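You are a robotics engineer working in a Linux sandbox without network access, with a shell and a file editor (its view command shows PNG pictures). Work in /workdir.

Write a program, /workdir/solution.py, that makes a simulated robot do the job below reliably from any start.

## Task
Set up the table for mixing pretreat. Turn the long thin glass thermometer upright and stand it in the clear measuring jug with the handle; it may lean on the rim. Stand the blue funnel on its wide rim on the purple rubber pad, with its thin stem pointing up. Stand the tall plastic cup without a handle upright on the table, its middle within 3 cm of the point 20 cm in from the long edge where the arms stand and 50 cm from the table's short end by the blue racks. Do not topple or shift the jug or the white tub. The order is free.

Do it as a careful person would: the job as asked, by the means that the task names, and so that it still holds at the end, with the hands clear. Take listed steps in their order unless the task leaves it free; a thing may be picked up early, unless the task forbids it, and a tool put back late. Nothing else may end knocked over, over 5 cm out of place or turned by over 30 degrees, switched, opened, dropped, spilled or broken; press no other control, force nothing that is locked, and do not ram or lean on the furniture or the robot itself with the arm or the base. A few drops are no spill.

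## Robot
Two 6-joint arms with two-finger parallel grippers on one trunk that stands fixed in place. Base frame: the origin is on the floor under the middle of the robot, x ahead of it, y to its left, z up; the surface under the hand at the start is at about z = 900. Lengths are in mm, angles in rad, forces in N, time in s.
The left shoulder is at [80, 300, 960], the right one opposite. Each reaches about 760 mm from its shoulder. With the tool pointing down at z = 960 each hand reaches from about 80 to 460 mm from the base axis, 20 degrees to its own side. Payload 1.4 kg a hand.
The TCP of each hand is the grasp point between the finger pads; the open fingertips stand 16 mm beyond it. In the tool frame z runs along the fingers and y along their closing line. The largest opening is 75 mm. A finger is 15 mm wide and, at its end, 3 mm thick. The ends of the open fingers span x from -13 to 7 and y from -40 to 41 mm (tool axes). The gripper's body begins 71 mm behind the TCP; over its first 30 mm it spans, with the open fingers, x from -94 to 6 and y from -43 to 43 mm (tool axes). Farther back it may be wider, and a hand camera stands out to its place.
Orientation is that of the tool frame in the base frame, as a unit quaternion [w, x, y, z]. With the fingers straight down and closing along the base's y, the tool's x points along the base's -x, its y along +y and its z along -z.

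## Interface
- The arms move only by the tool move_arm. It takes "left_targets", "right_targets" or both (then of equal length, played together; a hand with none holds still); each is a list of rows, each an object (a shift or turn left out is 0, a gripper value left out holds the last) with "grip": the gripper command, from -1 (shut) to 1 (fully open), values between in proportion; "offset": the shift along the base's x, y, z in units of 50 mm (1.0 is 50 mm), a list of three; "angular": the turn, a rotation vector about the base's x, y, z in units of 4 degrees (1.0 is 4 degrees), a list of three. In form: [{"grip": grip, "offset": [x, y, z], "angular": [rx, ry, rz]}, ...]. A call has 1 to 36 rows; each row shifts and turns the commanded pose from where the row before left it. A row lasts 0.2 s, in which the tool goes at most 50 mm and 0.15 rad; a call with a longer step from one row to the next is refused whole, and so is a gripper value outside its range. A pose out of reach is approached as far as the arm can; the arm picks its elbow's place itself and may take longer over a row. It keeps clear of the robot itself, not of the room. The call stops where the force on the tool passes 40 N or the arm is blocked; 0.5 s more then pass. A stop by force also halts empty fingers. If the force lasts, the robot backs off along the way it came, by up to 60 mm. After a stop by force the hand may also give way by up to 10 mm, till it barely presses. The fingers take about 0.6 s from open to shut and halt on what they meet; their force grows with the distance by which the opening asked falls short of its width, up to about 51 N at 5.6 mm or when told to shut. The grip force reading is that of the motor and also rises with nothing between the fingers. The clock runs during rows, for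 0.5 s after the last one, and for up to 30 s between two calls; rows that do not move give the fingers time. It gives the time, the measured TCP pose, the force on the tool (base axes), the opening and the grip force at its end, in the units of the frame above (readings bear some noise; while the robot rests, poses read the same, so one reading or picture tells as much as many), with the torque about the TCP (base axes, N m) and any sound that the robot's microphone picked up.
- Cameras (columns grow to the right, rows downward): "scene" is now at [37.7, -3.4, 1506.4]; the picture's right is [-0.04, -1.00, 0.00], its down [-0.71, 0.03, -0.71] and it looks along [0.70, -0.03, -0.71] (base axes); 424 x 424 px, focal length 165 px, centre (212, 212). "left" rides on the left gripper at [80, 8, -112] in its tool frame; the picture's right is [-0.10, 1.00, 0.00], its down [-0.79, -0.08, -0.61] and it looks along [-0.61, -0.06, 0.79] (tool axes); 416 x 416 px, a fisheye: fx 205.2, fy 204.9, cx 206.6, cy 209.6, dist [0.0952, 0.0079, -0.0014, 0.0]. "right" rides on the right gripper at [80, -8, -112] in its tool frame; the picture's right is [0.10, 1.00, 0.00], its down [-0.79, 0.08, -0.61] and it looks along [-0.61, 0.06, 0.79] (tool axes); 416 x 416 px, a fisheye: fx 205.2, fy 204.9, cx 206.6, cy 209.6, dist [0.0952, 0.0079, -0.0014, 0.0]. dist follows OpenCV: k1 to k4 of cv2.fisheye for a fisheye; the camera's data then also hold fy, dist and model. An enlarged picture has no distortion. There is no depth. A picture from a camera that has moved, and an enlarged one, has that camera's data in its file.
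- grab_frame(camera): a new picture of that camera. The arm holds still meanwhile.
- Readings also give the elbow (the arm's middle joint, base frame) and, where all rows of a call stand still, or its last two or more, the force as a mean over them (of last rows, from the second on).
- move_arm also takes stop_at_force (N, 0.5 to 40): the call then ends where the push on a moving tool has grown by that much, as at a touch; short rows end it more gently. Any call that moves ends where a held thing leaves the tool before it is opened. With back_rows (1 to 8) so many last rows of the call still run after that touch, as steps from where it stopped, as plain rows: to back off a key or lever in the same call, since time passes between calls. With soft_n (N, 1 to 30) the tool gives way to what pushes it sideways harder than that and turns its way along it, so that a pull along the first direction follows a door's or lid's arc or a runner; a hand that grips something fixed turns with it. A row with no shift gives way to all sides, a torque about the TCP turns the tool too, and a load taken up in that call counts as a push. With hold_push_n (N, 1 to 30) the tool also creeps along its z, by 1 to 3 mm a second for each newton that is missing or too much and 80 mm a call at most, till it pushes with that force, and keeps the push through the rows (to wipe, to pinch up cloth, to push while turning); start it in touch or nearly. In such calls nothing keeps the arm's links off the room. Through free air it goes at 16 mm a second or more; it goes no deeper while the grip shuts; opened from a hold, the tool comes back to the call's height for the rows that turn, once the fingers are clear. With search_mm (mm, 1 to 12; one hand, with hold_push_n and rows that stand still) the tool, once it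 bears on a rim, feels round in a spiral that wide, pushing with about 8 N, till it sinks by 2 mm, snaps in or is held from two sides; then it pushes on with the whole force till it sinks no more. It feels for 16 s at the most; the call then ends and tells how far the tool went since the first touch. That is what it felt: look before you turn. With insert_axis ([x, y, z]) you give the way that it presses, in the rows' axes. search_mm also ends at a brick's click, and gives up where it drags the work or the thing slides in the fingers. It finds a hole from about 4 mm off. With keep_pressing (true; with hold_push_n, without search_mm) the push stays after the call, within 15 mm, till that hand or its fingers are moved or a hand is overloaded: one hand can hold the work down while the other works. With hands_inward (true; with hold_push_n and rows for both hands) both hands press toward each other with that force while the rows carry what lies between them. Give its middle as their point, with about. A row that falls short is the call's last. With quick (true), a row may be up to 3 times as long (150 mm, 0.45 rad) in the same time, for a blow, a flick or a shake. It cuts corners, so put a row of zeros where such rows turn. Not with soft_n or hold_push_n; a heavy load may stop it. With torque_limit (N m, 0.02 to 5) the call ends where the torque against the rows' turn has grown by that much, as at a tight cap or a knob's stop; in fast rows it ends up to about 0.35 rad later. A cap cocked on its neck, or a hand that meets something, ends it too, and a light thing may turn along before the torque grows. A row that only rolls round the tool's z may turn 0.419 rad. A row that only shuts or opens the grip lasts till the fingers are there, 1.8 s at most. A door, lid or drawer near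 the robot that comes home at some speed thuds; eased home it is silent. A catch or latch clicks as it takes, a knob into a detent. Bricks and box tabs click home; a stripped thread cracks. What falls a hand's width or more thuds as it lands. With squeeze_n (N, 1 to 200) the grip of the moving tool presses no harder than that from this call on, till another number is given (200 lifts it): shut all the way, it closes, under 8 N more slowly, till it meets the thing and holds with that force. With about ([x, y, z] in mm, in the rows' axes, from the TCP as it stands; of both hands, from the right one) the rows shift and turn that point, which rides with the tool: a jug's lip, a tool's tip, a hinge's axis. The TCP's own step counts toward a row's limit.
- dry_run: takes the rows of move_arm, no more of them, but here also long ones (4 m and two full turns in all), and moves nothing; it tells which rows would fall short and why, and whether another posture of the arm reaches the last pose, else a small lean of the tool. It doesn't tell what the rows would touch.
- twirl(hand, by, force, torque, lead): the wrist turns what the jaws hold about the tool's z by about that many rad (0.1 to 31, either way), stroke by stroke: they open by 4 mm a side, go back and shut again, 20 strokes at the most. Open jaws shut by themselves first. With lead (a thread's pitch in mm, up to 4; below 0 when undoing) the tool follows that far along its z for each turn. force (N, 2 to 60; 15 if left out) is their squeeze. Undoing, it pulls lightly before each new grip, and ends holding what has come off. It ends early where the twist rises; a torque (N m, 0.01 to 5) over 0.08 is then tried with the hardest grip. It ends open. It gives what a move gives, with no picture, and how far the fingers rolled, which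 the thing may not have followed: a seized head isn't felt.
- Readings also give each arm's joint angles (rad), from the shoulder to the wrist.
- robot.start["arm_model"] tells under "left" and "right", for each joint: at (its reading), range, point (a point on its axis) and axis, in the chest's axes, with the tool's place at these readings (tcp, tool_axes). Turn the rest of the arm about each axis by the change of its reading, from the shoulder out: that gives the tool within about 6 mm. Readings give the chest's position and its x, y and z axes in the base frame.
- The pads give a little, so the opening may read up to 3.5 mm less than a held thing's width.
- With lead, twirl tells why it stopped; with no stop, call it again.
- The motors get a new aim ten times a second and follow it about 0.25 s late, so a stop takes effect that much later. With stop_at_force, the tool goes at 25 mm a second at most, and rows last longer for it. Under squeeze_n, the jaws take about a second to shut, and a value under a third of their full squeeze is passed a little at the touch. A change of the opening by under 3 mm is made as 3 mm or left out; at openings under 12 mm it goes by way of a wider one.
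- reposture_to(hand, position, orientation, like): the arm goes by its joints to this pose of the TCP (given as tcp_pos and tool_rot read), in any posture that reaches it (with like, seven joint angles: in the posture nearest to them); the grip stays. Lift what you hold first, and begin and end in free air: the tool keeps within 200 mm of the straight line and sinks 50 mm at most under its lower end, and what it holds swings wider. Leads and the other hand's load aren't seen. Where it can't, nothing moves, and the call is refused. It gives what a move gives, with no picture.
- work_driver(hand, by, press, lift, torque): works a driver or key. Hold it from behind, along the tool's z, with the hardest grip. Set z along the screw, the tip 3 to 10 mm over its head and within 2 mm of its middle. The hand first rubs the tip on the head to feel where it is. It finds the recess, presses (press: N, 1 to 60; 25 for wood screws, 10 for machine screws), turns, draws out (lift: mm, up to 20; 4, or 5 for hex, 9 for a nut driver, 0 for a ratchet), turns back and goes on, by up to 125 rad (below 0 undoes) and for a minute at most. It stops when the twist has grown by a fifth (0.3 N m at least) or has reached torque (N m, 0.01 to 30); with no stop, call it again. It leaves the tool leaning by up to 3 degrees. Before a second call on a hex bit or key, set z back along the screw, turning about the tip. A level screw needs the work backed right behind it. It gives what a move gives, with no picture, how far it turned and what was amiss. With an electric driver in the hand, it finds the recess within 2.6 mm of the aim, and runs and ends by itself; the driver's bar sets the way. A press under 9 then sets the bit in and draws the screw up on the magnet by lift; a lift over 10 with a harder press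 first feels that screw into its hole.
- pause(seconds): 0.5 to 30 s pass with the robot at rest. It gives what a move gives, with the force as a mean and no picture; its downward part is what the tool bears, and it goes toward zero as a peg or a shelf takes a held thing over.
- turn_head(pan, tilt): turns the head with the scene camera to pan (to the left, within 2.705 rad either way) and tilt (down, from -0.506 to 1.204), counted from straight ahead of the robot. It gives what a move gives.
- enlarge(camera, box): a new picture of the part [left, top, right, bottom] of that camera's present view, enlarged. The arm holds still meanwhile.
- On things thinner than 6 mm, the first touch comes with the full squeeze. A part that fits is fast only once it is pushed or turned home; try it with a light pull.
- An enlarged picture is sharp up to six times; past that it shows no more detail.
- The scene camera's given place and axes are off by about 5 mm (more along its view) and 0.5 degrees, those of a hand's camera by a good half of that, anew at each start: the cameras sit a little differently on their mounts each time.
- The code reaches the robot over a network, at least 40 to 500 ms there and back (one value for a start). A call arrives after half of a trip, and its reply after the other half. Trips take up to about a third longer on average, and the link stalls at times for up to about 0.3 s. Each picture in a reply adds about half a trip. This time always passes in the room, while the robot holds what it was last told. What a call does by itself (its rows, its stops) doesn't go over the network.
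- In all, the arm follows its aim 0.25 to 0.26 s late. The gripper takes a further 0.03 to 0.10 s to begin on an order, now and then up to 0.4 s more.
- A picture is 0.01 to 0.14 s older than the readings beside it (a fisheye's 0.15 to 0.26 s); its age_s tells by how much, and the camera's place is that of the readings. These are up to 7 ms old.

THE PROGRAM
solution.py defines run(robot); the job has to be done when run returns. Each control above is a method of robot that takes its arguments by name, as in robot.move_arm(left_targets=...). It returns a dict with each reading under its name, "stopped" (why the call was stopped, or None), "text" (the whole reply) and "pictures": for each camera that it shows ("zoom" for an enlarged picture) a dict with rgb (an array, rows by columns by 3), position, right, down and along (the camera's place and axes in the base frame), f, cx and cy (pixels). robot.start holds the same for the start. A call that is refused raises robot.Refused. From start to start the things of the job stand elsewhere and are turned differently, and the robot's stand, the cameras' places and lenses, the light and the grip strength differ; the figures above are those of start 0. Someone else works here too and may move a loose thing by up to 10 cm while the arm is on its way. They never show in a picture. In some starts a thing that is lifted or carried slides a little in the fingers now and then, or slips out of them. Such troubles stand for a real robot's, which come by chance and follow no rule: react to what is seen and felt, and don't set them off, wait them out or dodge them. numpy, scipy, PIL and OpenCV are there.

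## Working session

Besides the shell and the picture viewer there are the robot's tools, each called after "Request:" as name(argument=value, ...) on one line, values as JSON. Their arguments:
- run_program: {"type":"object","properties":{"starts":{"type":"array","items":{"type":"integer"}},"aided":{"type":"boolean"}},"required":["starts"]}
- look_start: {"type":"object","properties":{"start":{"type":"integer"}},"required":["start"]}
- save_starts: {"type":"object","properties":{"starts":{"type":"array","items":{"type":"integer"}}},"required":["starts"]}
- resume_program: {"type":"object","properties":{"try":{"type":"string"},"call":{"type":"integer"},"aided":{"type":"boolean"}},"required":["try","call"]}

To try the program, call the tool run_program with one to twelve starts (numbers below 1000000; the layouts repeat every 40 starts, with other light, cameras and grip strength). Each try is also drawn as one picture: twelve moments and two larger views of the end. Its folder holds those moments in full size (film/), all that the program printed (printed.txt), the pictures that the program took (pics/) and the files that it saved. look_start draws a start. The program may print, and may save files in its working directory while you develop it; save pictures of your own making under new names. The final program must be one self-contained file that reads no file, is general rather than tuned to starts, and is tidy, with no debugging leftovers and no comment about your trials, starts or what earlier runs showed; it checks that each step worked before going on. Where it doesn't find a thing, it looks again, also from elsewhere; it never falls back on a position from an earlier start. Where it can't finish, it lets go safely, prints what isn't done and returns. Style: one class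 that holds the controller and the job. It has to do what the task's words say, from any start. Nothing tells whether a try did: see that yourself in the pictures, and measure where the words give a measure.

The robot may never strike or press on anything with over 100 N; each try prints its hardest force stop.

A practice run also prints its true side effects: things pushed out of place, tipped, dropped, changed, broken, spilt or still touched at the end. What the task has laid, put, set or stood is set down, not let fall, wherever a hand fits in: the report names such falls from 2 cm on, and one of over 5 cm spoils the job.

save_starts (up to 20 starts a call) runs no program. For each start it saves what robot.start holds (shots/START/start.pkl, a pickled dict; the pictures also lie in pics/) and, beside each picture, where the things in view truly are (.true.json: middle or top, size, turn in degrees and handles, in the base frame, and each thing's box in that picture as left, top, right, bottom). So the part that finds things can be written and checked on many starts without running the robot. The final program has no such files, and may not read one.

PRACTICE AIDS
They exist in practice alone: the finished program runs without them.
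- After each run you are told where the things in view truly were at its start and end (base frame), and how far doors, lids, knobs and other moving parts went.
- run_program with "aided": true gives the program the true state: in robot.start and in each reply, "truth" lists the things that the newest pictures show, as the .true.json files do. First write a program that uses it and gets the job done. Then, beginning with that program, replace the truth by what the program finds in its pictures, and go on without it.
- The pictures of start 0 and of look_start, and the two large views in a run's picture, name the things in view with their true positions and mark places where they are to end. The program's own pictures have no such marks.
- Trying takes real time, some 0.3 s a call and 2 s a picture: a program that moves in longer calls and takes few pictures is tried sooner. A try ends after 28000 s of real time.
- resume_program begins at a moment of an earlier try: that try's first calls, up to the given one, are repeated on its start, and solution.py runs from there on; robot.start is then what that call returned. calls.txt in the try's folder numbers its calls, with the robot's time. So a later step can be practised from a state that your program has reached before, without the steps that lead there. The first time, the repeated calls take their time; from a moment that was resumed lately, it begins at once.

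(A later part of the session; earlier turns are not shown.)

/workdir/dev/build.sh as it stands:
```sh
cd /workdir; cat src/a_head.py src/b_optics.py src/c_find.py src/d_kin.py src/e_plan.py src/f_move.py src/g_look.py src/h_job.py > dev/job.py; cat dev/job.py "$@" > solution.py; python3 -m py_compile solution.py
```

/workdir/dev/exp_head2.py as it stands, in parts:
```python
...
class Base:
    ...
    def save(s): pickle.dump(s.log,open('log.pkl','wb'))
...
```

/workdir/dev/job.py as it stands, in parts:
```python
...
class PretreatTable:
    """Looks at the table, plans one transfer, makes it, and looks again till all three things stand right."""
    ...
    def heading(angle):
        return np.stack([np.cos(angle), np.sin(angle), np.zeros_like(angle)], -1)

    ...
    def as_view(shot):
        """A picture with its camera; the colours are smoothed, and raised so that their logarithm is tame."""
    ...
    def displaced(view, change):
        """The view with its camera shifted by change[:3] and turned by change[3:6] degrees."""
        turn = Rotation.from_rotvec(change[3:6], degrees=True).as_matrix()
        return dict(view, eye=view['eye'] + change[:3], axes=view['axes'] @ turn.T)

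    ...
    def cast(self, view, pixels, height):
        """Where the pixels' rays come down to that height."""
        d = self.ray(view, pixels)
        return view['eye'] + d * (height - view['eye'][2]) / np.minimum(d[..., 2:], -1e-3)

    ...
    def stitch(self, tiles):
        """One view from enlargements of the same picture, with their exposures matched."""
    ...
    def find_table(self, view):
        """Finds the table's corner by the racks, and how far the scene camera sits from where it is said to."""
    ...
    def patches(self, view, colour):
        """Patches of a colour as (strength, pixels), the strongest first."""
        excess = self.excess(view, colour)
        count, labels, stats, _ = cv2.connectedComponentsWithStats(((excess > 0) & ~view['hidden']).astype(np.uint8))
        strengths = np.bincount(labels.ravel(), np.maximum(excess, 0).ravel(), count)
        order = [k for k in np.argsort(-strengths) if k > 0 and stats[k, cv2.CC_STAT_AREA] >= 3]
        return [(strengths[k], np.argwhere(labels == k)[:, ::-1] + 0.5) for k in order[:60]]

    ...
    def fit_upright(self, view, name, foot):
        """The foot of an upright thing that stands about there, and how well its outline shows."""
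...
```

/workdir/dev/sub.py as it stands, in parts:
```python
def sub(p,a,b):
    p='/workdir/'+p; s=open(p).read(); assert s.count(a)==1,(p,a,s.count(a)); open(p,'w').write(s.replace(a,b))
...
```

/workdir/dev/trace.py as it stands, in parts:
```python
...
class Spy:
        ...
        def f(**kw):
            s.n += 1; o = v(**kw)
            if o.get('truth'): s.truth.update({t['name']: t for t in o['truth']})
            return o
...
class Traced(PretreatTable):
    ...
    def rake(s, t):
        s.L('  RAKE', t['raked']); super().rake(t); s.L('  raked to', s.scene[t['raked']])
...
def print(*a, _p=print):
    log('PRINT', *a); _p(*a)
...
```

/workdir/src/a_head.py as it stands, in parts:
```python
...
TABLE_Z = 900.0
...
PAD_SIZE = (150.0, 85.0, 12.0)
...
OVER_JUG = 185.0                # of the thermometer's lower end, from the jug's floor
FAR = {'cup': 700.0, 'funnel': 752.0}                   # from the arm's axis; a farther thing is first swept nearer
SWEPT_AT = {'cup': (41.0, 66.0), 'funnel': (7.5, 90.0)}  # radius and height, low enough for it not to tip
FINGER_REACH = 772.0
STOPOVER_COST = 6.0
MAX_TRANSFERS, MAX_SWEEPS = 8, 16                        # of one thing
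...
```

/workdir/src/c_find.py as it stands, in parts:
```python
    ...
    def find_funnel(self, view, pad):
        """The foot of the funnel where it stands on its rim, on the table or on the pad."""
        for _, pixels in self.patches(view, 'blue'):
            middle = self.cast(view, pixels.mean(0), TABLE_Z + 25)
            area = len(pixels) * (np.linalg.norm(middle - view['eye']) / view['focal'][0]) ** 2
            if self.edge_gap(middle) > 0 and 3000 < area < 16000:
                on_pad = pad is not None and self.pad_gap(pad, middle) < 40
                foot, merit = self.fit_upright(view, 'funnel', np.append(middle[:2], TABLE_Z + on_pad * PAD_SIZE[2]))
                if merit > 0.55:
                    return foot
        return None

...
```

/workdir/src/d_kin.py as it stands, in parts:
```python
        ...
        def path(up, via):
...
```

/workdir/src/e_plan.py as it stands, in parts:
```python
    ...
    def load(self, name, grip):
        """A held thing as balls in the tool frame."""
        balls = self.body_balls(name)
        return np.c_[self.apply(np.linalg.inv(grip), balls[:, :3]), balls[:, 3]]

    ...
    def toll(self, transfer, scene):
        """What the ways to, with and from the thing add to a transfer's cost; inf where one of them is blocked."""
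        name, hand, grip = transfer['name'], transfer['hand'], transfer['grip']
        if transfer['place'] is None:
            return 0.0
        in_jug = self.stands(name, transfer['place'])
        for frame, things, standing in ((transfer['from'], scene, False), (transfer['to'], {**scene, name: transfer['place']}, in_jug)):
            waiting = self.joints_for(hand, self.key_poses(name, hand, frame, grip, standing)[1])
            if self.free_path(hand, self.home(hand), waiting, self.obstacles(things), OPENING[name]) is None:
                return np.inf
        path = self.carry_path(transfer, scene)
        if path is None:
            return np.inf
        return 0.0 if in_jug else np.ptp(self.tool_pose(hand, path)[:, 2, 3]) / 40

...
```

```bash
cd /workdir; cat dev/lg.sh; cat dev/sm.py | head -40; sh dev/lg.sh 032_start28 | cut -c1-220 | head -150
```

```text
# usage: lg.sh run from to
grep -v "  settle" /workdir/runs/$1/log.txt | sed "s/'//g; s/ \+/ /g; s/\[ /[/g; s/, /,/g; s/\.0\b//g; s/tcp moves/mv/" | sed -n "${2:-1},${3:-999}p" | cut -c1-175
# one compact line per step of each run
import sys,re
for run in sys.argv[1:]:
    o=[]
    for l in open(run+'/log.txt'):
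        l=re.sub(r'\[ +','[',l); l=re.sub(r' +',' ',l)
        if m:=re.search(r'gauge (\w)\w+ \[(.*?)\] \[(.*?)\]',l): o.append('g%s(%s|%s)'%(m[1],m[2].strip(),m[3].replace('.','').strip()))
        elif m:=re.search(r'MAKE (\w+) (\w)\w+ cost (\S+) tilt (\S+)',l): o.append('\n  %s %s t%s:'%(m[1],m[2],m[4]))
        elif m:=re.search(r'SWEEP (\w+) (\w)\w+ (\S+) worth (\S+) D (\S+)',l): o.append('\n  SW %s %s%s D%s:'%(m[1],m[2],m[3],m[5]))
        elif m:=re.search(r' sight .*\[(\S+?)\.[^\[]*\] tcp moves \[(.*?)\]',l): o.append('s%s/%.0f'%(m[1],sum(float(a)**2 for a in m[2].split())**.5))
        elif m:=re.search(r'touch (\w+) .* err \[(.*?)\] calls (\d+)',l): o.append('T%s%.0f/%s'%('' if m[1]=='True' else 'NO',float(m[2].split()[2]),m[3]))
        elif m:=re.search(r'shut w (\S+)',l): o.append('w'+m[1])
        elif m:=re.search(r'held .* (True|False) foot \[(.*?)\] tilt (\d+).* t(\d+) z\[(\d+)',l): o.append('h%s%+.0f,t%s/%s'%('' if m[1]=='True' else 'NO',float(m[2].split()[2])-float(m[5]),m[3],m[4]))
        elif m:=re.search(r' rod \[.*\] (\d) end-jug .* mid \[(.*?)\] TRUE \[(.*)',l):
            t=re.findall(r'-?\d+\.?\d*',m[3]); o.append('r%s(%s)'%(m[1],','.join('%.0f'%(float(a)-float(b)) for a,b in zip(m[2].split(),t))))
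        elif 'REVISE' in l: o.append('REV')
        elif 'PRINT' in l and 'table is set' not in l: o.append('!'+l[6:].strip().split(': ')[-1][:60])
        elif 'SURVEY' in l and l.count("': [")<6: o.append('MISSING '+','.join(n for n in ('pad','rod','funnel','cup','jug','tub') if "'%s': "%n not in l))
    print(run[5:],*o)
#15 24s gauge left [1. -5.5 5.4 -4.8 2.4 1.5] [97. 98. 85.]
#19 34s gauge right [-0. 1.9 -2.1 0.8 0.4 -0.7] [91. 90. 69.]
#24 39s SURVEY {pad: [565,328,912,-100,7,0],rod: [393,-204,905,66,75,0],funnel: [806,-89,900],cup: [709,95,900],jug: [656,-320,900],tub: [919,135,900]} []
#24 39s MAKE rod right cost 3 tilt 50 [80. 0. 11.9] to [392.9 -203.5 905. 0.7 0.7 0. ]
#27 47s sight [-0. 2.2 -2.4 1. 0.8 -0.8] [-1. 0.5] [red] [73.] mv [0.8 -0.9 -1. ] TRUE [491,-91,905] y48 t0 z[900,911]
#29 49s sight [0. 2.3 -2.4 1. 0.7 -1.4] [1.1 -0.8] [red] [83.] mv [0.1 -0.1 -0.1] TRUE [491,-91,905] y48 t0 z[900,911]
#33 56s touch True [446.1 -144.1 916.9] err [0.3 -1.1 -3.7] calls 3
#34 56s sight [-0. 1.8 -2.1 0.6 0.7 -1.7] [0.1 1.5] [red] [83.] mv [0.5 -0.4 -1.9] TRUE [491,-91,905] y48 t0 z[900,911]
#35 59s shut w 9.7 25.8
#36 61s RAKE funnel
#38 66s funnel at [806.6 -89.2] [1.1 -0.1] TRUE [796,-84,962] y141 t0 z[900,1025]
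#39 66s rod [-0.3 -4.1 2.9] [2.7 -0.8] 2 end-jug [-190.8 382.2 87.3] way [95.6 -29.1] mid [608.7 18.4 981.2] TRUE [605,18,984] y
#44 78s raked to [776.3 -131.9 900. ]
#49 89s touch True [441.9 -141.1 914.1] err [3.6 0.7 1.5] calls 2
#57 98s SURVEY {pad: [565,328,912,-100,7,0],rod: [389,-198,905,66,75,0],funnel: [784,-133,900],cup: [709,95,900],jug: [656,-320,900],tub: [919,135,900]} []
#57 98s MAKE funnel right cost 1.6 tilt 4 [-2. 0. 112.1] to [480.3 138.3 900. ]
#60 114s sight [-0.1 1.1 -2. 1.4 0.1 -1.3] [-2.9 1.1] [89. 8. 73.] mv [-2.3 -1.2 5.3] TRUE [774,-128,962] y143 t0 z[900,1025]
#63 117s sight [-0.1 1.3 -2.2 1.7 0.1 -1.3] [-0.7 0.9] [85. 0. 61.] mv [0.5 -0.1 -1.3] TRUE [774,-128,962] y143 t0 z[900,1025]
#69 126s shut w 15.8 19.1
#73 130s held [-3 4 3 -1 0 82] True foot [761. -131.1 951. ] tilt 1 w 15.8 TRUE [756,-128,1012] y144 t0 z[949,1075]
#75 135s held [-1 0 0 -1 0 75] True foot [462.3 122.8 946.2] tilt 1 w 15.8 TRUE [456,119,1007] y-172 t1 z[943,1070]
#79 142s touch True [484.4 138.1 1007.8] err [0.2 0.6 1.5] calls 2
#99 160s gauge left [1.4 -5.4 4.9 -4.3 2.3 2.1] [96. 98. 75.]
#101 163s gauge left [1.2 -5.8 5.8 -4.9 2.7 1.9] [98. 95. 83.]
#103 165s gauge left [0.7 -7.1 7.7 -5.2 2. 1.6] [98. 0. 85.]
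#105 172s SURVEY {pad: [565,328,912,-100,7,0],rod: [389,-198,905,66,75,0],cup: [709,95,900],jug: [656,-320,900],tub: [919,135,900],funnel: [483,140,900]} []
#105 172s MAKE funnel left cost 0.3 tilt 32 [-1.7 0. 107.1] to [564.6 328.1 912. ]
#108 179s sight [0.7 -5.4 4.4 -3.5 2.1 1.6] [0.5 3.7] [90. 99. 75.] mv [5.7 -3. 8.4] TRUE [473,139,962] y-171 t0 z[900,1025]
#110 182s sight [0.7 -5.5 4.7 -3.5 2.3 1.6] [0.2 2.4] [88. 97. 70.] mv [-0.8 -0.3 -1.2] TRUE [473,139,962] y-171 t0 z[900,1025]
#114 189s shut w 16.2 19.4
#116 191s held [-2 -1 6 -1 0 87] True foot [464. 151.1 948.3] tilt 0 w 16.2 TRUE [455,144,1008] y-171 t1 z[944,1071]
#118 194s held [-1 0 0 -1 0 86] True foot [545.5 325.2 962.8] tilt 1 w 16.2 TRUE [538,320,1017] y-146 t0 z[954,1080]
#121 200s touch True [565.8 328.8 1011.2] err [6. -0.5 10.7] calls 2
#129 210s SURVEY {pad: [563,329,912,100,0,0],rod: [389,-198,905,66,75,0],funnel: [573,329,912],cup: [709,95,900],jug: [656,-320,900],tub: [919,135,900]} [funnel]
#129 210s MAKE rod right cost 1 tilt 75 [146.6 0. 12.6] to [411.5 -351.9 905. 0. 1. 0. ]
#132 218s sight [-0. 1.9 -2.1 0.7 0.7 -1. ] [-0.9 1. ] [red,yellow] [50.] mv [1. -0.9 -0.1] TRUE [486,-85,905] y48 t0 z[900,911]
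#134 220s sight [-0. 1.9 -2.1 0.7 0.7 -1.3] [1.1 -1.1] [yellow] [57.] mv [0.1 -0. 0. ] TRUE [486,-85,905] y48 t0 z[900,911]
#140 228s touch True [485.6 -87.6 917.6] err [0.7 0.4 -5.3] calls 3
#141 228s sight [-0.1 0.3 -0.4 -0.9 0.7 -0.4] [-1.1 1. ] [] [52.] mv [-0.4 0.1 -0.2] TRUE [486,-85,905] y48 t0 z[900,911]
#142 231s shut w 9.7 26.5
#148 242s touch True [411.5 -203.8 917.6] err [1.7 1.3 -1.8] calls 3
#156 253s SURVEY {pad: [562,329,912,100,0,0],rod: [411,-347,905,-1,100,0],funnel: [573,329,912],cup: [709,95,900],jug: [656,-320,900],tub: [919,135,900]} [funnel]
#156 253s MAKE cup left cost 2.4 tilt 26 [-0.1 47.1 138.2] to [551.1 -51.4 900. ]
#159 262s sight [0.6 -2.7 3.2 -3.3 1.6 1.1] [12.6 0.9] [60. 87. 62.] mv [4.4 -3.5 -17.4] TRUE [708,95,970] y-114 t0 z[900,1040]
#159 262s REVISE 3 2 cost 3.7
#162 264s sight [0.5 -2.2 2.8 -3.1 1.9 1.3] [0.1 0.9] [64. 91. 67.] mv [0.7 -2.8 -3.1] TRUE [708,95,970] y-114 t0 z[900,1040]
#165 268s sight [0.5 -2.1 2.7 -2.9 1.9 1.7] [1.3 0.5] [68. 50. 23.] mv [-0.2 0.3 -0.7] TRUE [708,95,970] y-114 t0 z[900,1040]
#168 274s shut w 4.3 26.7
#172 278s held [5 1 3 2 -1 57] [6 1 3 2 -1 57] True foot [708.4 100.7 932.3] tilt 2 w 4.3 TRUE [696,101,1001] y-110 t1 z[930,1073]
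#174 281s held [4 -2 2 -1 2 51] [3 -1 0 1 2 53] True foot [545.7 -45.8 926.2] tilt 2 w 4 TRUE [536,-49,997] y-139 t1 z[927,1068]
#178 288s touch True [567.9 -5.1 1036. ] err [-0.2 -0.6 -0.8] calls 2
#186 299s SURVEY {pad: [563,329,912,100,0,0],rod: [411,-347,905,-1,100,0],funnel: [573,329,912],cup: [542,-57,900],jug: [657,-320,900],tub: [920,135,900]} [cup,funnel]
#186 299s MAKE rod right cost 0.3 tilt 90 [205. 0. 11.5] to [656.6 -320.4 900. 0. 0. 1. ]
#189 308s sight [-0. 2. -2.2 0.9 0.4 -0.1] [0.2 0. ] [] [54.] mv [-0.6 -0.1 -0. ] TRUE [407,-195,905] y91 t0 z[900,911]
#192 311s sight [-0. 2. -2.2 0.9 0.4 -0.1] NONE [] [44.] mv [0. 0. 0.] TRUE [412,-285,905] y91 t0 z[900,911]
PRINT Moving the rod: the right hand does not see the rod where it was
#192 311s RECOVER None []
#197 319s SURVEY {pad: [563,329,912,100,0,0],rod: [417,-436,905,-1,100,0],funnel: [573,329,912],cup: [542,-57,900],jug: [656,-320,900],tub: [920,135,900]} [cup,funnel]
#197 319s MAKE rod right cost 0.6 tilt 90 [230. 0. 11.5] to [656.3 -320.2 900. 0. 0. 1. ]
#200 328s sight [-0. 2. -2.1 0.9 0.3 -0.6] [0.5 0. ] [] [52.] mv [-0.6 0. -0.2] TRUE [412,-285,905] y91 t0 z[900,911]
#202 330s sight [-0. 2. -2.1 0.9 0.3 -1.1] [1.1 0.4] [yellow] [50.] mv [0.3 0. -0. ] TRUE [412,-285,905] y91 t0 z[900,911]
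#206 336s touch True [415. -206. 916.5] err [0.3 1.2 -3.2] calls 3
#207 336s sight [0.1 1.2 -1.7 0.5 0.9 -0.7] [-0.7 2.5] [yellow] [46.] mv [-0.2 -0.3 -0.2] TRUE [412,-285,905] y91 t0 z[900,911]
#208 340s shut w 10.1 24.9
#211 350s jug at [654.9 -319.5] [-1.3 0.7] TRUE [668,-318,972] y7 t0 z[900,1045]
#212 350s rod [-7.3 0.6 1.2] [1.4 0.7] 2 end-jug [-8.6 -4.8 178.4] way [-5.5 1.2] mid [638.1 -322.5 1228.2] TRUE [633,-322,1230
#216 352s rod [-0.4 0. 0. ] [-0.1 0.1] 2 end-jug [-0.6 -0.5 184.7] way [-9.1 0.1] mid [640.7 -319.9 1234.1] TRUE [635,-319,1236
#220 362s touch True [608. -320.2 1141.2] err [-0.5 -0.4 -5.7] calls 3
#222 362s rod [-0.3 3.4 3.5] [0. -0.1] 2 end-jug [-14.8 1.7 3.3] way [-11. 0.1] mid [623.6 -317.7 1052.4] TRUE [621,-318,1053
#237 378s SURVEY {pad: [563,329,912,100,0,0],funnel: [573,329,912],cup: [542,-57,900],jug: [657,-320,900],tub: [920,135,900],rod: [657,-320,900,-61,-10,79]} [cup,funnel,rod]
PRINT The table is set.
```

```bash
cd /workdir; cat dev/views.py | head -50; ls runs/032_start28 runs/032_start28/pics | head -120; sed -n 78,106p runs/032_start28/calls.txt | cut -c1-150
```

```text
import sys,pickle,cv2,numpy as np
from PIL import Image
V=pickle.load(open(sys.argv[1]+'/views.pkl','rb')); want=[int(a) for a in sys.argv[2:]]; out=[]
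for n,im,hid,px in V:
    if want and n not in want: continue
    im=cv2.resize(im,(424,424)) if 0 else np.pad(im,((0,424-im.shape[0]),(0,424-im.shape[1]),(0,0))).copy()
    cs,_=cv2.findContours(hid.astype(np.uint8),cv2.RETR_LIST,cv2.CHAIN_APPROX_SIMPLE); cv2.drawContours(im,cs,-1,(0,160,0),1)
    for i,u in enumerate(px):
        if np.abs(u).max()<1000:
            if len(px)<6: cv2.circle(im,(int(u[0]),int(u[1])),7,(255,0,0) if i<2 else (0,0,255),1)
            elif i%2==0: cv2.circle(im,(int(u[0]),int(u[1])),1,(255,0,0),-1)
    cv2.putText(im,str(n),(4,16),0,0.6,(255,0,255),2); out.append(im)
k=min(4,len(out))
while len(out)%k: out.append(out[0]*0)
Image.fromarray(np.vstack([np.hstack(out[i:i+k]) for i in range(0,len(out),k)])).save('/workdir/m.png')
runs/032_start28:
calls.txt
film
film.png
joints.pkl
log.txt
pics
printed.txt
solution.py
states.pkl
views.pkl

runs/032_start28/pics:
000_left.json
000_left.png
000_right.json
000_right.png
000_scene.json
000_scene.png
012_scene.json
012_scene.png
013_zoom.json
013_zoom.png
014_zoom.json
014_zoom.png
015_zoom.json
015_zoom.png
017_left.json
017_left.png
022_right.json
022_right.png
026_zoom.json
026_zoom.png
027_zoom.json
027_zoom.png
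028_zoom.json
028_zoom.png
032_right.json
032_right.png
034_right.json
034_right.png
040_right.json
040_right.png
046_zoom.json
046_zoom.png
047_zoom.json
047_zoom.png
067_zoom.json
067_zoom.png
068_zoom.json
068_zoom.png
069_zoom.json
069_zoom.png
074_right.json
074_right.png
077_right.json
077_right.png
089_right.json
089_right.png
092_right.json
092_right.png
104_zoom.json
104_zoom.png
105_zoom.json
105_zoom.png
106_zoom.json
106_zoom.png
107_zoom.json
107_zoom.png
108_zoom.json
108_zoom.png
109_zoom.json
109_zoom.png
110_zoom.json
110_zoom.png
111_zoom.json
111_zoom.png
112_zoom.json
112_zoom.png
113_zoom.json
113_zoom.png
114_zoom.json
114_zoom.png
115_zoom.json
115_zoom.png
116_zoom.json
116_zoom.png
118_left.json
118_left.png
121_left.json
121_left.png
123_left.json
123_left.png
129_left.json
129_left.png
132_left.json
132_left.png
138_left.json
138_left.png
141_left.json
141_left.png
151_zoom.json
151_zoom.png
152_zoom.json
152_zoom.png
153_zoom.json
153_zoom.png
157_right.json
157_right.png
159_right.json
159_right.png
166_right.json
166_right.png
181_zoom.json
181_zoom.png
182_zoom.json
182_zoom.png
183_zoom.json
183_zoom.png
187_left.json
78 140.0 s move_arm
79 141.8 s move_arm
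80 142.7 s move_arm
81 143.9 s move_arm
82 145.5 s move_arm
83 152.7 s move_arm
84 153.5 s reposture_to
85 153.5 s enlarge
86 153.6 s enlarge
87 153.7 s enlarge
88 155.2 s enlarge
89 155.3 s enlarge
90 155.3 s enlarge
91 155.4 s enlarge
92 155.5 s enlarge
93 155.6 s enlarge
94 155.7 s enlarge
95 155.8 s enlarge
96 155.8 s enlarge
97 155.9 s enlarge
98 159.9 s move_arm
99 160.0 s grab_frame
100 162.6 s move_arm
101 162.7 s grab_frame
102 165.0 s move_arm
103 165.1 s grab_frame
104 171.0 s move_arm
105 171.8 s reposture_to
106 174.7 s move_arm
```

```bash
cd /workdir; cat > dev/t30.py <<'E'
import sys,json,numpy as np,types,pickle
from PIL import Image
sys.path.insert(0,'.')
import importlib.util
src=''.join(open('src/'+f).read()+'\n' for f in sorted(__import__('os').listdir('src')) if f.endswith('.py'))
m=types.ModuleType('m'); exec(src,m.__dict__)
def shot(p):
    d=json.load(open(p+'.json')); d['rgb']=np.array(Image.open(p+'.png').convert('RGB')); return d
run='runs/032_start28/pics/'
print(json.load(open(run+'104_zoom.json')))
c=m.PretreatTable.__new__(m.PretreatTable)
c.scene={}; c.last_seen={}
v0=c.stitch([c.as_view(shot(run+'%03d_zoom'%k)) for k in (13,14,15)])
print(c.find_table(v0))
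v=c.displaced(c.stitch([c.as_view(shot(run+'%03d_zoom'%k)) for k in (104,105,106)]),c.head_error)
Image.fromarray(np.clip(v['rgb']-12,0,255).astype(np.uint8)).save('m.png')
for s,px in c.patches(v,'blue')[:6]:
    mid=c.cast(v,px.mean(0),925); area=len(px)*(np.linalg.norm(mid-v['eye'])/v['focal'][0])**2
    print(s,mid.round(),area,c.fit_upright(v,'funnel',np.append(mid[:2],900)))
E
python3 dev/t30.py
```

```text
{'position': [36.5, -0.1, 1504.4], 'right': [-0.0015, -1.0, 0.0], 'down': [-0.7251, 0.0011, -0.6886], 'along': [0.6886, -0.001, -0.7251], 'f': 488.5, 'cx': 212.0, 'cy': 212.0, 'age_s': 0.028}
True
3148.167940914631 [961. 775. 925.] 111708.52150790553 (array([956.96279608, 772.48412627, 900.        ]), np.float64(0.3397560826231131))
1953.3097589313984 [723. 793. 925.] 57239.275803324075 (array([725.3233247 , 797.31005323, 900.        ]), np.float64(0.48257577057602546))
993.7834978401661 [466. 136. 925.] 8847.150513070168 (array([475.14958636, 137.66269253, 900.        ]), np.float64(0.37658665541114766))
199.5761403441429 [281. 186. 925.] 2160.024339900521 (array([279.3173914 , 189.44523151, 900.        ]), np.float64(0.25997033712892836))
194.8932880014181 [1236.  154.  925.] 7113.339501397847 (array([1226.52527695,  148.79206261,  900.        ]), np.float64(0.48873908724235404))
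136.3868635892868 [  860. -1123.   925.] 2600.78181854555 (array([  855.71771593, -1125.68815567,   900.        ]), np.float64(0.265754610055445))
```

View /workdir/m.png

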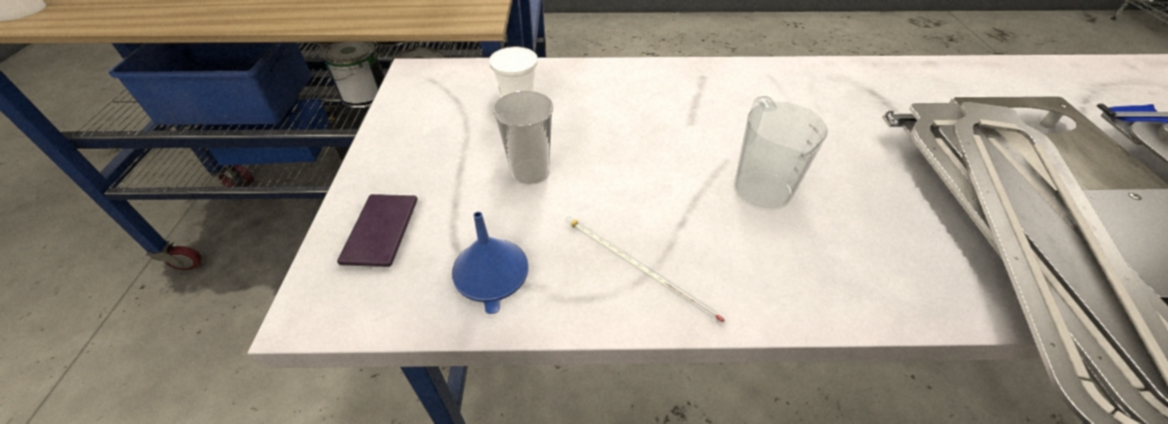

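```bash
cd /workdir; cat >> dev/t30.py <<'E'
for d in ((0,0),(10,0),(-10,0),(0,10),(0,-10),(20,0)):
    print(d,c.fit_upright(v,'funnel',np.array([466+d[0],136+d[1],900.])))
E
python3 dev/t30.py | tail -6; cat dev/sub.py; cat dev/trace.py | head -150
```

```text
(0, 0) (array([474.66027411, 137.50050717, 900.        ]), np.float64(0.3692189209824917))
(10, 0) (array([484.1202329 , 140.37486003, 900.        ]), np.float64(0.9226818357751919))
(-10, 0) (array([467.23416592, 135.28975415, 900.        ]), np.float64(0.3332209525994521))
(0, 10) (array([471.87753615, 150.10644242, 900.        ]), np.float64(0.356759514504025))
(0, -10) (array([476.00933095, 128.49462398, 900.        ]), np.float64(0.2860905304387422))
(20, 0) (array([484.12679426, 140.38111526, 900.        ]), np.float64(0.9212361514167081))
def sub(p,a,b):
    p='/workdir/'+p; s=open(p).read(); assert s.count(a)==1,(p,a,s.count(a)); open(p,'w').write(s.replace(a,b))
def method(p,name,new):
    p='/workdir/'+p; s=open(p).read(); import re
    m=re.search(r'^(    @staticmethod\n)?    def %s\(.*?(?=^    def |^    @|^    # ---|^def |\Z)'%name,s,re.S|re.M); assert m,name
    open(p,'w').write(s[:m.start()]+(new.strip('\n')+'\n\n' if new else '')+s[m.end():])


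import pickle, copy, time as _time
_STATES = []
np.set_printoptions(precision=1, suppress=True, linewidth=200)
_LOG = []; _VIEWS = []
def log(*a): _LOG.append(' '.join(str(x) for x in a))
class Spy:
    def __init__(s, r): s._r = r; s.n = 0; s.truth = {}
    def __getattr__(s, k):
        v = getattr(s._r, k)
        if k in ('start', 'Refused'): return v
        def f(**kw):
            s.n += 1; o = v(**kw)
            if o.get('truth'): s.truth.update({t['name']: t for t in o['truth']})
            return o
        return f
NAMES = {'cup': 'plastic cup', 'funnel': 'funnel', 'rod': 'lab thermometer', 'jug': 'measuring jug', 'pad': 'rubber pad'}
_JOINTS = []
class Traced(PretreatTable):
    fits = []
    def command(s, h, poses, pace):
        q0 = s.read_joints(h); super().command(h, poses, pace); p = s.play[h]; s.play[h] = 0 * p; _JOINTS.append((s.robot.n, h, q0, s.joints_for(h, s.aim[h]), s.read_joints(h), s.reading[h + '_contact_force'], s.width(h))); s.play[h] = p
    def tr(s, n):
        t = s.robot.truth.get(NAMES[n]); return '' if t is None else 'TRUE %s y%s t%s z%s' % (t['centre'], t.get('yaw'), t.get('tilt'), t.get('foot_top_z'))
    def L(s, *a): log('#%d %.0fs' % (s.robot.n, s.reading['clock']), *a)
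    def survey(s):
        super().survey(); s.L('SURVEY', {k: (v if isinstance(v, np.ndarray) else np.hstack([v[0], 100 * v[1]])).round().astype(int).tolist() for k, v in s.scene.items()}, [n for n in TASKS if s.is_done(n)])
    def make(s, t):
        g = t['grip']; s.L('MAKE', t['name'], t['hand'], 'cost %.1f tilt %.0f' % (t['cost'], np.degrees(np.arcsin(-g[2, 2]))), g[:3, 3], 'to', np.hstack(t['place'])); super().make(t)
    def draw_nearer(s, t):
        s.L('SWEEP', t['name'], t['hand'], t['side'], 'worth %.0f' % (t['worth'] / 70), 'D %.0f' % np.hypot(*(s.scene[t['name']] - s.mount(t['hand']))[:2])); super().draw_nearer(t)
    def view_from(s, h, b):
        v = super().view_from(h, b); s.L('  gauge', h, np.degrees(s.play[h]), (np.array(s.fit[1]) * 100).round()); return v
    def revise(s, t):
        a = t['number']; super().revise(t); s.L('  REVISE', a, t['number'], 'cost %.1f' % t['cost'])
    def best_fit(s, view, outlines, starts, model, *a):
        x, m = super().best_fit(view, outlines, starts, model, *a); s.fit = x, m; s.fits.append((x, m))
        _VIEWS.append((s.robot.n, (view['rgb'] - 12).clip(0, 255).astype(np.uint8), view['hidden'], np.vstack([s.project(v, p) for v, p, _ in model(x, x)]))); return x, m
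    def fit_marks(s, view, marks, spread, *a):
        x, lee, m = super().fit_marks(view, marks, spread, *a); s.fit = x, m; s.seen = m
        if view['dist'] is None: _VIEWS.append((s.robot.n, (view['rgb'] - 12).clip(0, 255).astype(np.uint8), view['hidden'], s.project(view, np.vstack([marks(x), marks(0 * x)]))))
        return x, lee, m
    def sight_upright(s, h, n, d):
        a = s.true_pose(h); r = super().sight_upright(h, n, d); x, m = s.fit
        s.L('  sight', np.degrees(s.strayed(h, x[:6])), x[6:], (np.array(m) * 100).round(), 'tcp moves', (s.tool_pose(h, s.read_joints(h) + s.strayed(h, x[:6])) - a)[:3, 3], s.tr(n)); return r
    def sight_rod(s, h, d):
        a = s.true_pose(h); r = super().sight_rod(h, d); x, m = s.fit
        p = s.play[h] if r is None else r[0]; s.L('  sight', np.degrees(p), 'NONE' if r is None else (r[1][0] - s.scene['rod'][0])[:2], s.seen, (np.array(m) * 100).round(), 'tcp moves', (s.tool_pose(h, s.read_joints(h) + p) - a)[:3, 3], s.tr('rod')); return r
    def sight_held(s, h, n, g):
        s.fits = []; r = super().sight_held(h, n, g); f = s.true_pose(h) @ np.linalg.inv(g if r is None else r)
        s.L('  held', *[np.r_[x[:3], np.degrees(x[3:]), 100 * m[0]].round().astype(int) for x, m in s.fits], r is not None, 'foot', f[:3, 3], 'tilt %.0f' % np.degrees(np.arccos(f[2, 2])), 'w', s.width(h), s.tr(n)); return r
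    def sight_again(s, n, h):
        a = s.scene[n]; r = super().sight_again(n, h); s.L('  %s at' % n, s.scene[n][:2], s.scene[n][:2] - a[:2], s.tr(n)); return r
    def rake(s, t):
        s.L('  RAKE', t['raked']); super().rake(t); s.L('  raked to', s.scene[t['raked']])
    def sight_held_rod(s, h, g, j):
        r = super().sight_held_rod(h, g, j); x, m = s.fit; f = s.true_pose(h) @ np.linalg.inv(r[0])
        s.L('  rod', x[:3], np.degrees(x[3:]), r[1], 'end-jug', f[:3, 3] - s.scene['jug'], 'way', f[:2, 0] * 100, 'mid', f[:3, 3] + 150 * f[:3, 0], s.tr('rod')[:27]); return r
    def settle(s, h, p, *a):
        n = s.robot.n; super().settle(h, p, *a); s.L('    settle', p[:3, 3], 'err', (s.true_pose(h) - p)[:3, 3], 'calls', s.robot.n - n, )
    def touch_down(s, h, p):
        n = s.robot.n; r = super().touch_down(h, p); s.L('    touch', r, p[:3, 3], 'err', (s.true_pose(h) - p)[:3, 3], 'calls', s.robot.n - n); return r
    def shut(s, h, f):
        super().shut(h, f); s.L('  shut w', s.width(h), s.reading[h + '_gripper_force'])
    def hand_view(s, h):
        v = super().hand_view(h); _STATES.append((s.robot.n, h, dict(v, rgb=v['rgb'].astype(np.float16)), copy.deepcopy({k: getattr(s, k) for k in ('scene', 'play', 'corner', 'inward')}), {k: x for k, x in s.reading.items() if k != 'pictures'})); return v
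    def recover(s, t):
        s.L('RECOVER', s.reading['stopped'], [l for l in s.reading['text'].split('\n') if 'reach' in l]); super().recover(t)
def print(*a, _p=print):
    log('PRINT', *a); _p(*a)
def run(robot, job=None):
    try: (job or Traced.run)(Traced(Spy(robot)))
    finally:
        open('log.txt', 'w').write('\n'.join(_LOG) + '\n'); pickle.dump(_VIEWS, open('views.pkl', 'wb')); pickle.dump(_JOINTS, open('joints.pkl', 'wb')); pickle.dump(_STATES, open('states.pkl', 'wb'))
```

```bash
cd /workdir; cp -r src src_bak_032; python3 - <<'E'
import sys; sys.path.insert(0,'dev')
from sub import *
sub('src/c_find.py',"""                foot, merit = self.fit_upright(view, 'funnel', np.append(middle[:2], TABLE_Z + on_pad * PAD_SIZE[2]))
                if merit > 0.55:
""","""                guess = np.append(middle[:2], TABLE_Z + on_pad * PAD_SIZE[2])
                guesses = [guess, *(guess + 12 * self.heading(np.arange(6) * np.pi / 3))]
                foot, merit = max((self.fit_upright(view, 'funnel', at) for at in guesses), key=lambda fit: fit[1])
                if merit > 0.55:
""")
sub('src/e_plan.py','''        """What the ways to, with and from the thing add to a transfer's cost; inf where one of them is blocked."""
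''','''        """What the ways to, with and from the thing add to a transfer's cost; inf where one of them is blocked.

        A transfer with no place is a rake, whose way is sought once the thermometer is in the hand.
        """
''')
sub('src/a_head.py',"""FAR = {'cup': 700.0, 'funnel': 752.0}                   # from the arm's axis; a farther thing is first swept nearer
SWEPT_AT = {'cup': (41.0, 66.0), 'funnel': (7.5, 90.0)}  # radius and height, low enough for it not to tip
FINGER_REACH = 772.0
""","""# A thing that stands too far from the arms' axes for a sure grip is first drawn nearer: with the shut fingers
# as far as these reach, and beyond that with the thermometer as a rake.
FAR = {'cup': 700.0, 'funnel': 752.0}
FINGER_REACH = 772.0
SWEPT_AT = {'cup': (41.0, 66.0), 'funnel': (7.5, 90.0)}     # radius and height, low enough for it not to tip
""")
E
sh dev/build.sh dev/trace.py; cat dev/build.sh
```

```text
cd /workdir; cat src/a_head.py src/b_optics.py src/c_find.py src/d_kin.py src/e_plan.py src/f_move.py src/g_look.py src/h_job.py > dev/job.py; cat dev/job.py "$@" > solution.py; python3 -m py_compile solution.py
```

Request:
run_program(starts=[57,63,42,56,64,66,77,48,68,45], aided=true)

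```text
start 57: the program ran to its end; ended at 355 s after 187 calls; force stops 0; side effects: none; picture: runs/033_start57/film.png
truly, at the start (base frame, mm): lab thermometer middle [507.0, -211.0, 905.0], turned 78.0 degrees; measuring jug middle [693.0, -313.0, 972.0], turned 112.0 degrees; funnel middle [710.0, -85.0, 962.0], turned 41.0 degrees; rubber pad middle [640.0, 201.0, 906.0], turned -94.0 degrees; plastic cup middle [797.0, 100.0, 970.0], turned 0.0 degrees; white table far end top [730.0, -170.0, 900.0], turned 0.0 degrees; white ink tub middle [1040.0, -100.0, 954.0], turned -23.0 degrees
truly, at the end (base frame, mm): lab thermometer middle [647.0, -326.0, 1052.0], turned -179.0 degrees; measuring jug middle [693.0, -313.0, 972.0], turned 113.0 degrees; funnel middle [642.0, 203.0, 974.0], turned 61.0 degrees; rubber pad middle [640.0, 201.0, 906.0], turned -94.0 degrees; plastic cup middle [557.0, -160.0, 970.0], turned -1.0 degrees; white ink tub middle [1040.0, -100.0, 954.0], turned -23.0 degrees
The table is set.

start 63: the program ran to its end; ended at 535 s after 251 calls; force stops 0; side effects: none; picture: runs/033_start63/film.png
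truly, at the start (base frame, mm): lab thermometer middle [437.0, -204.0, 905.0], turned -132.0 degrees; measuring jug middle [501.0, -494.0, 972.0], turned -5.0 degrees; funnel middle [830.0, -271.0, 962.0], turned 62.0 degrees; rubber pad middle [516.0, 132.0, 906.0], turned -90.0 degrees; plastic cup middle [796.0, 115.0, 970.0], turned 32.0 degrees; white table far end top [680.0, -220.0, 900.0], turned 0.0 degrees; white ink tub middle [1006.0, -31.0, 954.0], turned 98.0 degrees; sleeve hoop middle [427.0, -804.0, 989.0], turned -16.0 degrees; sleeve hoop middle [443.0, -810.0, 974.0], turned 0.0 degrees
truly, at the end (base frame, mm): lab thermometer middle [443.0, -485.0, 1027.0], turned 150.0 degrees; measuring jug middle [500.0, -494.0, 972.0], turned -5.0 degrees; funnel middle [518.0, 121.0, 974.0], turned 132.0 degrees; rubber pad middle [516.0, 132.0, 906.0], turned -90.0 degrees; plastic cup middle [506.0, -202.0, 970.0], turned -56.0 degrees; white table far end top [680.0, -220.0, 900.0], turned 0.0 degrees; white ink tub middle [1006.0, -31.0, 954.0], turned 98.0 degrees; sleeve hoop middle [427.0, -804.0, 989.0], turned -16.0 degrees
Drawing the funnel nearer: the right hand does not see the funnel where it was
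The table is set.

start 42: the program ran to its end; ended at 355 s after 200 calls; force stops 0; side effects: none; picture: runs/033_start42/film.png
truly, at the start (base frame, mm): lab thermometer middle [666.0, -251.0, 905.0], turned 178.0 degrees; measuring jug middle [452.0, -507.0, 972.0], turned -53.0 degrees; funnel middle [681.0, -100.0, 962.0], turned 97.0 degrees; rubber pad middle [541.0, 85.0, 906.0], turned 104.0 degrees; plastic cup middle [815.0, 185.0, 970.0], turned 56.0 degrees; white table far end top [680.0, -220.0, 900.0], turned 0.0 degrees; white ink tub middle [920.0, -127.0, 954.0], turned 86.0 degrees; sleeve hoop middle [427.0, -804.0, 989.0], turned -16.0 degrees; sleeve hoop middle [443.0, -810.0, 974.0], turned 0.0 degrees
truly, at the end (base frame, mm): lab thermometer middle [392.0, -498.0, 1051.0], turned -171.0 degrees; measuring jug middle [452.0, -507.0, 972.0], turned -53.0 degrees; funnel middle [527.0, 91.0, 974.0], turned 122.0 degrees; rubber pad middle [541.0, 85.0, 906.0], turned 104.0 degrees; plastic cup middle [499.0, -206.0, 970.0], turned 25.0 degrees; white table far end top [680.0, -220.0, 900.0], turned 0.0 degrees; white ink tub middle [920.0, -127.0, 954.0], turned 86.0 degrees
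Drawing the cup nearer: the left hand does not see the cup where it was
The table is set.

start 56: the program ran to its end; ended at 313 s after 158 calls; force stops 0; side effects: none; picture: runs/033_start56/film.png
truly, at the start (base frame, mm): lab thermometer middle [464.0, -49.0, 905.0], turned -117.0 degrees; measuring jug middle [450.0, -296.0, 972.0], turned -180.0 degrees; funnel middle [653.0, 25.0, 962.0], turned -43.0 degrees; rubber pad middle [605.0, 318.0, 906.0], turned -25.0 degrees; plastic cup middle [797.0, 249.0, 970.0], turned 58.0 degrees; white table far end top [730.0, 30.0, 900.0], turned 0.0 degrees; white ink tub middle [869.0, 26.0, 954.0], turned 74.0 degrees; sleeve hoop middle [477.0, -554.0, 989.0], turned -16.0 degrees; sleeve hoop middle [493.0, -560.0, 974.0], turned 0.0 degrees; bar clamp middle [372.0, -754.0, 791.0], turned 0.0 degrees; clamp jaw middle [309.0, -754.0, 774.0], slid to 0.5 (shut 0.0, open -105.0); clamp trigger middle [237.0, -754.0, 691.0], turned to -0.0 degrees (shut 0.0, open 24.0); sleeve platen middle [523.0, -759.0, 941.0], turned 0.0 degrees
truly, at the end (base frame, mm): lab thermometer middle [413.0, -298.0, 1053.0], turned -171.0 degrees; measuring jug middle [450.0, -296.0, 972.0], turned -180.0 degrees; funnel middle [614.0, 307.0, 974.0], turned -18.0 degrees; rubber pad middle [605.0, 318.0, 906.0], turned -25.0 degrees; plastic cup middle [551.0, 42.0, 970.0], turned 24.0 degrees; white ink tub middle [869.0, 26.0, 954.0], turned 74.0 degrees; bar clamp middle [372.0, -754.0, 791.0], turned 0.0 degrees
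truly, parts that move: clamp jaw slides from 0 (shut) to -105 (open) mm: 0.5 at the start, 0.5 to 0.5 on the way, 0.5 at the end; clamp trigger turns from 0 (shut) to 24 (open) degrees: -0 at the start, -0 to -0 on the way, -0 at the end
Drawing the cup nearer: the left hand does not see the cup where it was
The table is set.

start 64: the program ran to its end; ended at 447 s after 218 calls; force stops 1, the hardest at 40 N; side effects: none; picture: runs/033_start64/film.png
truly, at the start (base frame, mm): lab thermometer middle [463.0, 9.0, 905.0], turned 77.0 degrees; measuring jug middle [662.0, -335.0, 972.0], turned -20.0 degrees; funnel middle [645.0, -52.0, 962.0], turned 96.0 degrees; rubber pad middle [619.0, 329.0, 906.0], turned -60.0 degrees; plastic cup middle [797.0, 325.0, 970.0], turned -170.0 degrees; white table far end top [780.0, -20.0, 900.0], turned 0.0 degrees; white ink tub middle [874.0, -20.0, 954.0], turned -131.0 degrees; sleeve hoop middle [527.0, -604.0, 989.0], turned -16.0 degrees; sleeve hoop middle [543.0, -610.0, 974.0], turned 0.0 degrees
truly, at the end (base frame, mm): lab thermometer middle [606.0, -315.0, 1023.0], turned 159.0 degrees; measuring jug middle [662.0, -335.0, 972.0], turned -20.0 degrees; funnel middle [609.0, 330.0, 974.0], turned 133.0 degrees; rubber pad middle [619.0, 329.0, 906.0], turned -61.0 degrees; plastic cup middle [605.0, 10.0, 970.0], turned 126.0 degrees; white table far end top [780.0, -20.0, 900.0], turned 0.0 degrees; white ink tub middle [874.0, -20.0, 954.0], turned -131.0 degrees
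truly, parts that move: second cuff lock turns from 0 (shut) to 100 (open) degrees: -1 at the start, -1 to -1 on the way, -1 at the end
Drawing the cup nearer: the left arm stopped: stopped in row 3 (left hand): the force on the tool passed its limit at 40 N (the readings are from after the stop); the commanded pose is now the measured one
The table is set.

start 66: the program ran to its end; ended at 493 s after 272 calls; force stops 0; side effects: none; picture: runs/033_start66/film.png
truly, at the start (base frame, mm): lab thermometer middle [478.0, 28.0, 905.0], turned 107.0 degrees; measuring jug middle [492.0, -340.0, 972.0], turned -122.0 degrees; funnel middle [683.0, -75.0, 962.0], turned -106.0 degrees; rubber pad middle [627.0, 180.0, 906.0], turned 128.0 degrees; plastic cup middle [831.0, 288.0, 970.0], turned -80.0 degrees; white table far end top [780.0, -120.0, 900.0], turned 0.0 degrees; white ink tub middle [932.0, -11.0, 954.0], turned -90.0 degrees
truly, at the end (base frame, mm): lab thermometer middle [448.0, -328.0, 1053.0], turned -165.0 degrees; measuring jug middle [492.0, -340.0, 972.0], turned -121.0 degrees; funnel middle [626.0, 163.0, 974.0], turned -91.0 degrees; rubber pad middle [627.0, 180.0, 906.0], turned 128.0 degrees; plastic cup middle [613.0, -113.0, 970.0], turned -149.0 degrees; white table far end top [780.0, -120.0, 900.0], turned 0.0 degrees; white ink tub middle [932.0, -11.0, 954.0], turned -90.0 degrees
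The table is set.

start 77: the program ran to its end; ended at 543 s after 283 calls; force stops 0; side effects: none; picture: runs/033_start77/film.png
truly, at the start (base frame, mm): lab thermometer middle [516.0, 0.0, 905.0], turned -148.0 degrees; measuring jug middle [574.0, -373.0, 972.0], turned 119.0 degrees; funnel middle [765.0, 2.0, 962.0], turned -178.0 degrees; rubber pad middle [505.0, 199.0, 906.0], turned 43.0 degrees; plastic cup middle [786.0, 141.0, 970.0], turned -7.0 degrees; white table far end top [780.0, -220.0, 900.0], turned 0.0 degrees; white ink tub middle [952.0, -15.0, 954.0], turned 54.0 degrees
truly, at the end (base frame, mm): lab thermometer middle [529.0, -390.0, 1053.0], turned -170.0 degrees; measuring jug middle [574.0, -373.0, 972.0], turned 119.0 degrees; funnel middle [495.0, 185.0, 974.0], turned -147.0 degrees; rubber pad middle [505.0, 199.0, 906.0], turned 43.0 degrees; plastic cup middle [600.0, -201.0, 970.0], turned -68.0 degrees; white ink tub middle [952.0, -15.0, 954.0], turned 54.0 degrees
Moving the rod: the right hand does not see the rod where it was
Moving the rod: the right hand does not see the rod where it was
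Moving the rod: the right hand does not see the rod where it was
Moving the rod: the right hand does not see the rod where it was
The table is set.

start 48: the program ran to its end; ended at 192 s after 113 calls; force stops 0; side effects: none; picture: runs/033_start48/film.png
truly, at the start (base frame, mm): lab thermometer middle [436.0, 44.0, 905.0], turned -96.0 degrees; measuring jug middle [476.0, -279.0, 972.0], turned 24.0 degrees; funnel middle [592.0, 67.0, 962.0], turned -132.0 degrees; rubber pad middle [468.0, 299.0, 906.0], turned -88.0 degrees; plastic cup middle [691.0, 306.0, 970.0], turned -5.0 degrees; white table far end top [680.0, -20.0, 900.0], turned 0.0 degrees; white ink tub middle [826.0, 200.0, 954.0], turned 177.0 degrees; sleeve hoop middle [427.0, -604.0, 989.0], turned -16.0 degrees; sleeve hoop middle [443.0, -610.0, 974.0], turned 0.0 degrees; bar clamp middle [322.0, -804.0, 791.0], turned 0.0 degrees; sleeve platen middle [473.0, -809.0, 941.0], turned 0.0 degrees
truly, at the end (base frame, mm): lab thermometer middle [426.0, -248.0, 1053.0], turned 131.0 degrees; measuring jug middle [476.0, -279.0, 972.0], turned 24.0 degrees; funnel middle [469.0, 283.0, 974.0], turned -106.0 degrees; rubber pad middle [468.0, 299.0, 906.0], turned -88.0 degrees; plastic cup middle [504.0, 3.0, 970.0], turned -39.0 degrees; white table far end top [680.0, -20.0, 900.0], turned 0.0 degrees; white ink tub middle [826.0, 200.0, 954.0], turned 177.0 degrees; sleeve hoop middle [427.0, -604.0, 989.0], turned -16.0 degrees; bar clamp middle [322.0, -804.0, 791.0], turned 0.0 degrees; sleeve hoop middle [443.0, -610.0, 974.0], turned 0.0 degrees
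The table is set.

start 68: the program ran to its end; ended at 433 s after 257 calls; force stops 0; side effects: none; picture: runs/033_start68/film.png
truly, at the start (base frame, mm): lab thermometer middle [491.0, -91.0, 905.0], turned 48.0 degrees; measuring jug middle [668.0, -318.0, 972.0], turned 7.0 degrees; funnel middle [796.0, -84.0, 962.0], turned 141.0 degrees; rubber pad middle [566.0, 330.0, 906.0], turned 177.0 degrees; plastic cup middle [708.0, 95.0, 970.0], turned -114.0 degrees; white table far end top [730.0, -70.0, 900.0], turned 0.0 degrees; white ink tub middle [916.0, 133.0, 954.0], turned -178.0 degrees; sleeve hoop middle [477.0, -654.0, 989.0], turned -16.0 degrees; sleeve hoop middle [493.0, -660.0, 974.0], turned 0.0 degrees
truly, at the end (base frame, mm): lab thermometer middle [608.0, -323.0, 1024.0], turned -163.0 degrees; measuring jug middle [668.0, -318.0, 972.0], turned 7.0 degrees; funnel middle [556.0, 326.0, 974.0], turned -157.0 degrees; rubber pad middle [566.0, 330.0, 906.0], turned 177.0 degrees; plastic cup middle [543.0, -56.0, 970.0], turned -140.0 degrees; white table far end top [730.0, -70.0, 900.0], turned 0.0 degrees; white ink tub middle [916.0, 133.0, 954.0], turned -178.0 degrees; sleeve hoop middle [477.0, -654.0, 989.0], turned -16.0 degrees
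truly, parts that move: second cuff lock turns from 0 (shut) to 100 (open) degrees: -1 at the start, -1 to -1 on the way, -1 at the end
Moving the rod: the right hand does not see the rod where it was
Moving the rod: the funnel is not where it was
The table is set.

start 45: the program ran to its end; ended at 303 s after 150 calls; force stops 0; side effects: none; picture: runs/033_start45/film.png
truly, at the start (base frame, mm): lab thermometer middle [418.0, -108.0, 905.0], turned 126.0 degrees; measuring jug middle [482.0, -472.0, 972.0], turned -61.0 degrees; funnel middle [616.0, -36.0, 962.0], turned 59.0 degrees; rubber pad middle [471.0, 150.0, 906.0], turned -93.0 degrees; plastic cup middle [651.0, 136.0, 970.0], turned -76.0 degrees; white table far end top [730.0, -270.0, 900.0], turned 0.0 degrees; white ink tub middle [823.0, 131.0, 954.0], turned -24.0 degrees
truly, at the end (base frame, mm): lab thermometer middle [434.0, -423.0, 1053.0], turned 145.0 degrees; measuring jug middle [482.0, -472.0, 972.0], turned -61.0 degrees; funnel middle [471.0, 162.0, 974.0], turned 80.0 degrees; rubber pad middle [471.0, 150.0, 906.0], turned -93.0 degrees; plastic cup middle [564.0, -250.0, 970.0], turned -110.0 degrees; white ink tub middle [823.0, 131.0, 954.0], turned -24.0 degrees
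Moving the cup: the right hand does not see the cup where it was
The table is set.
```

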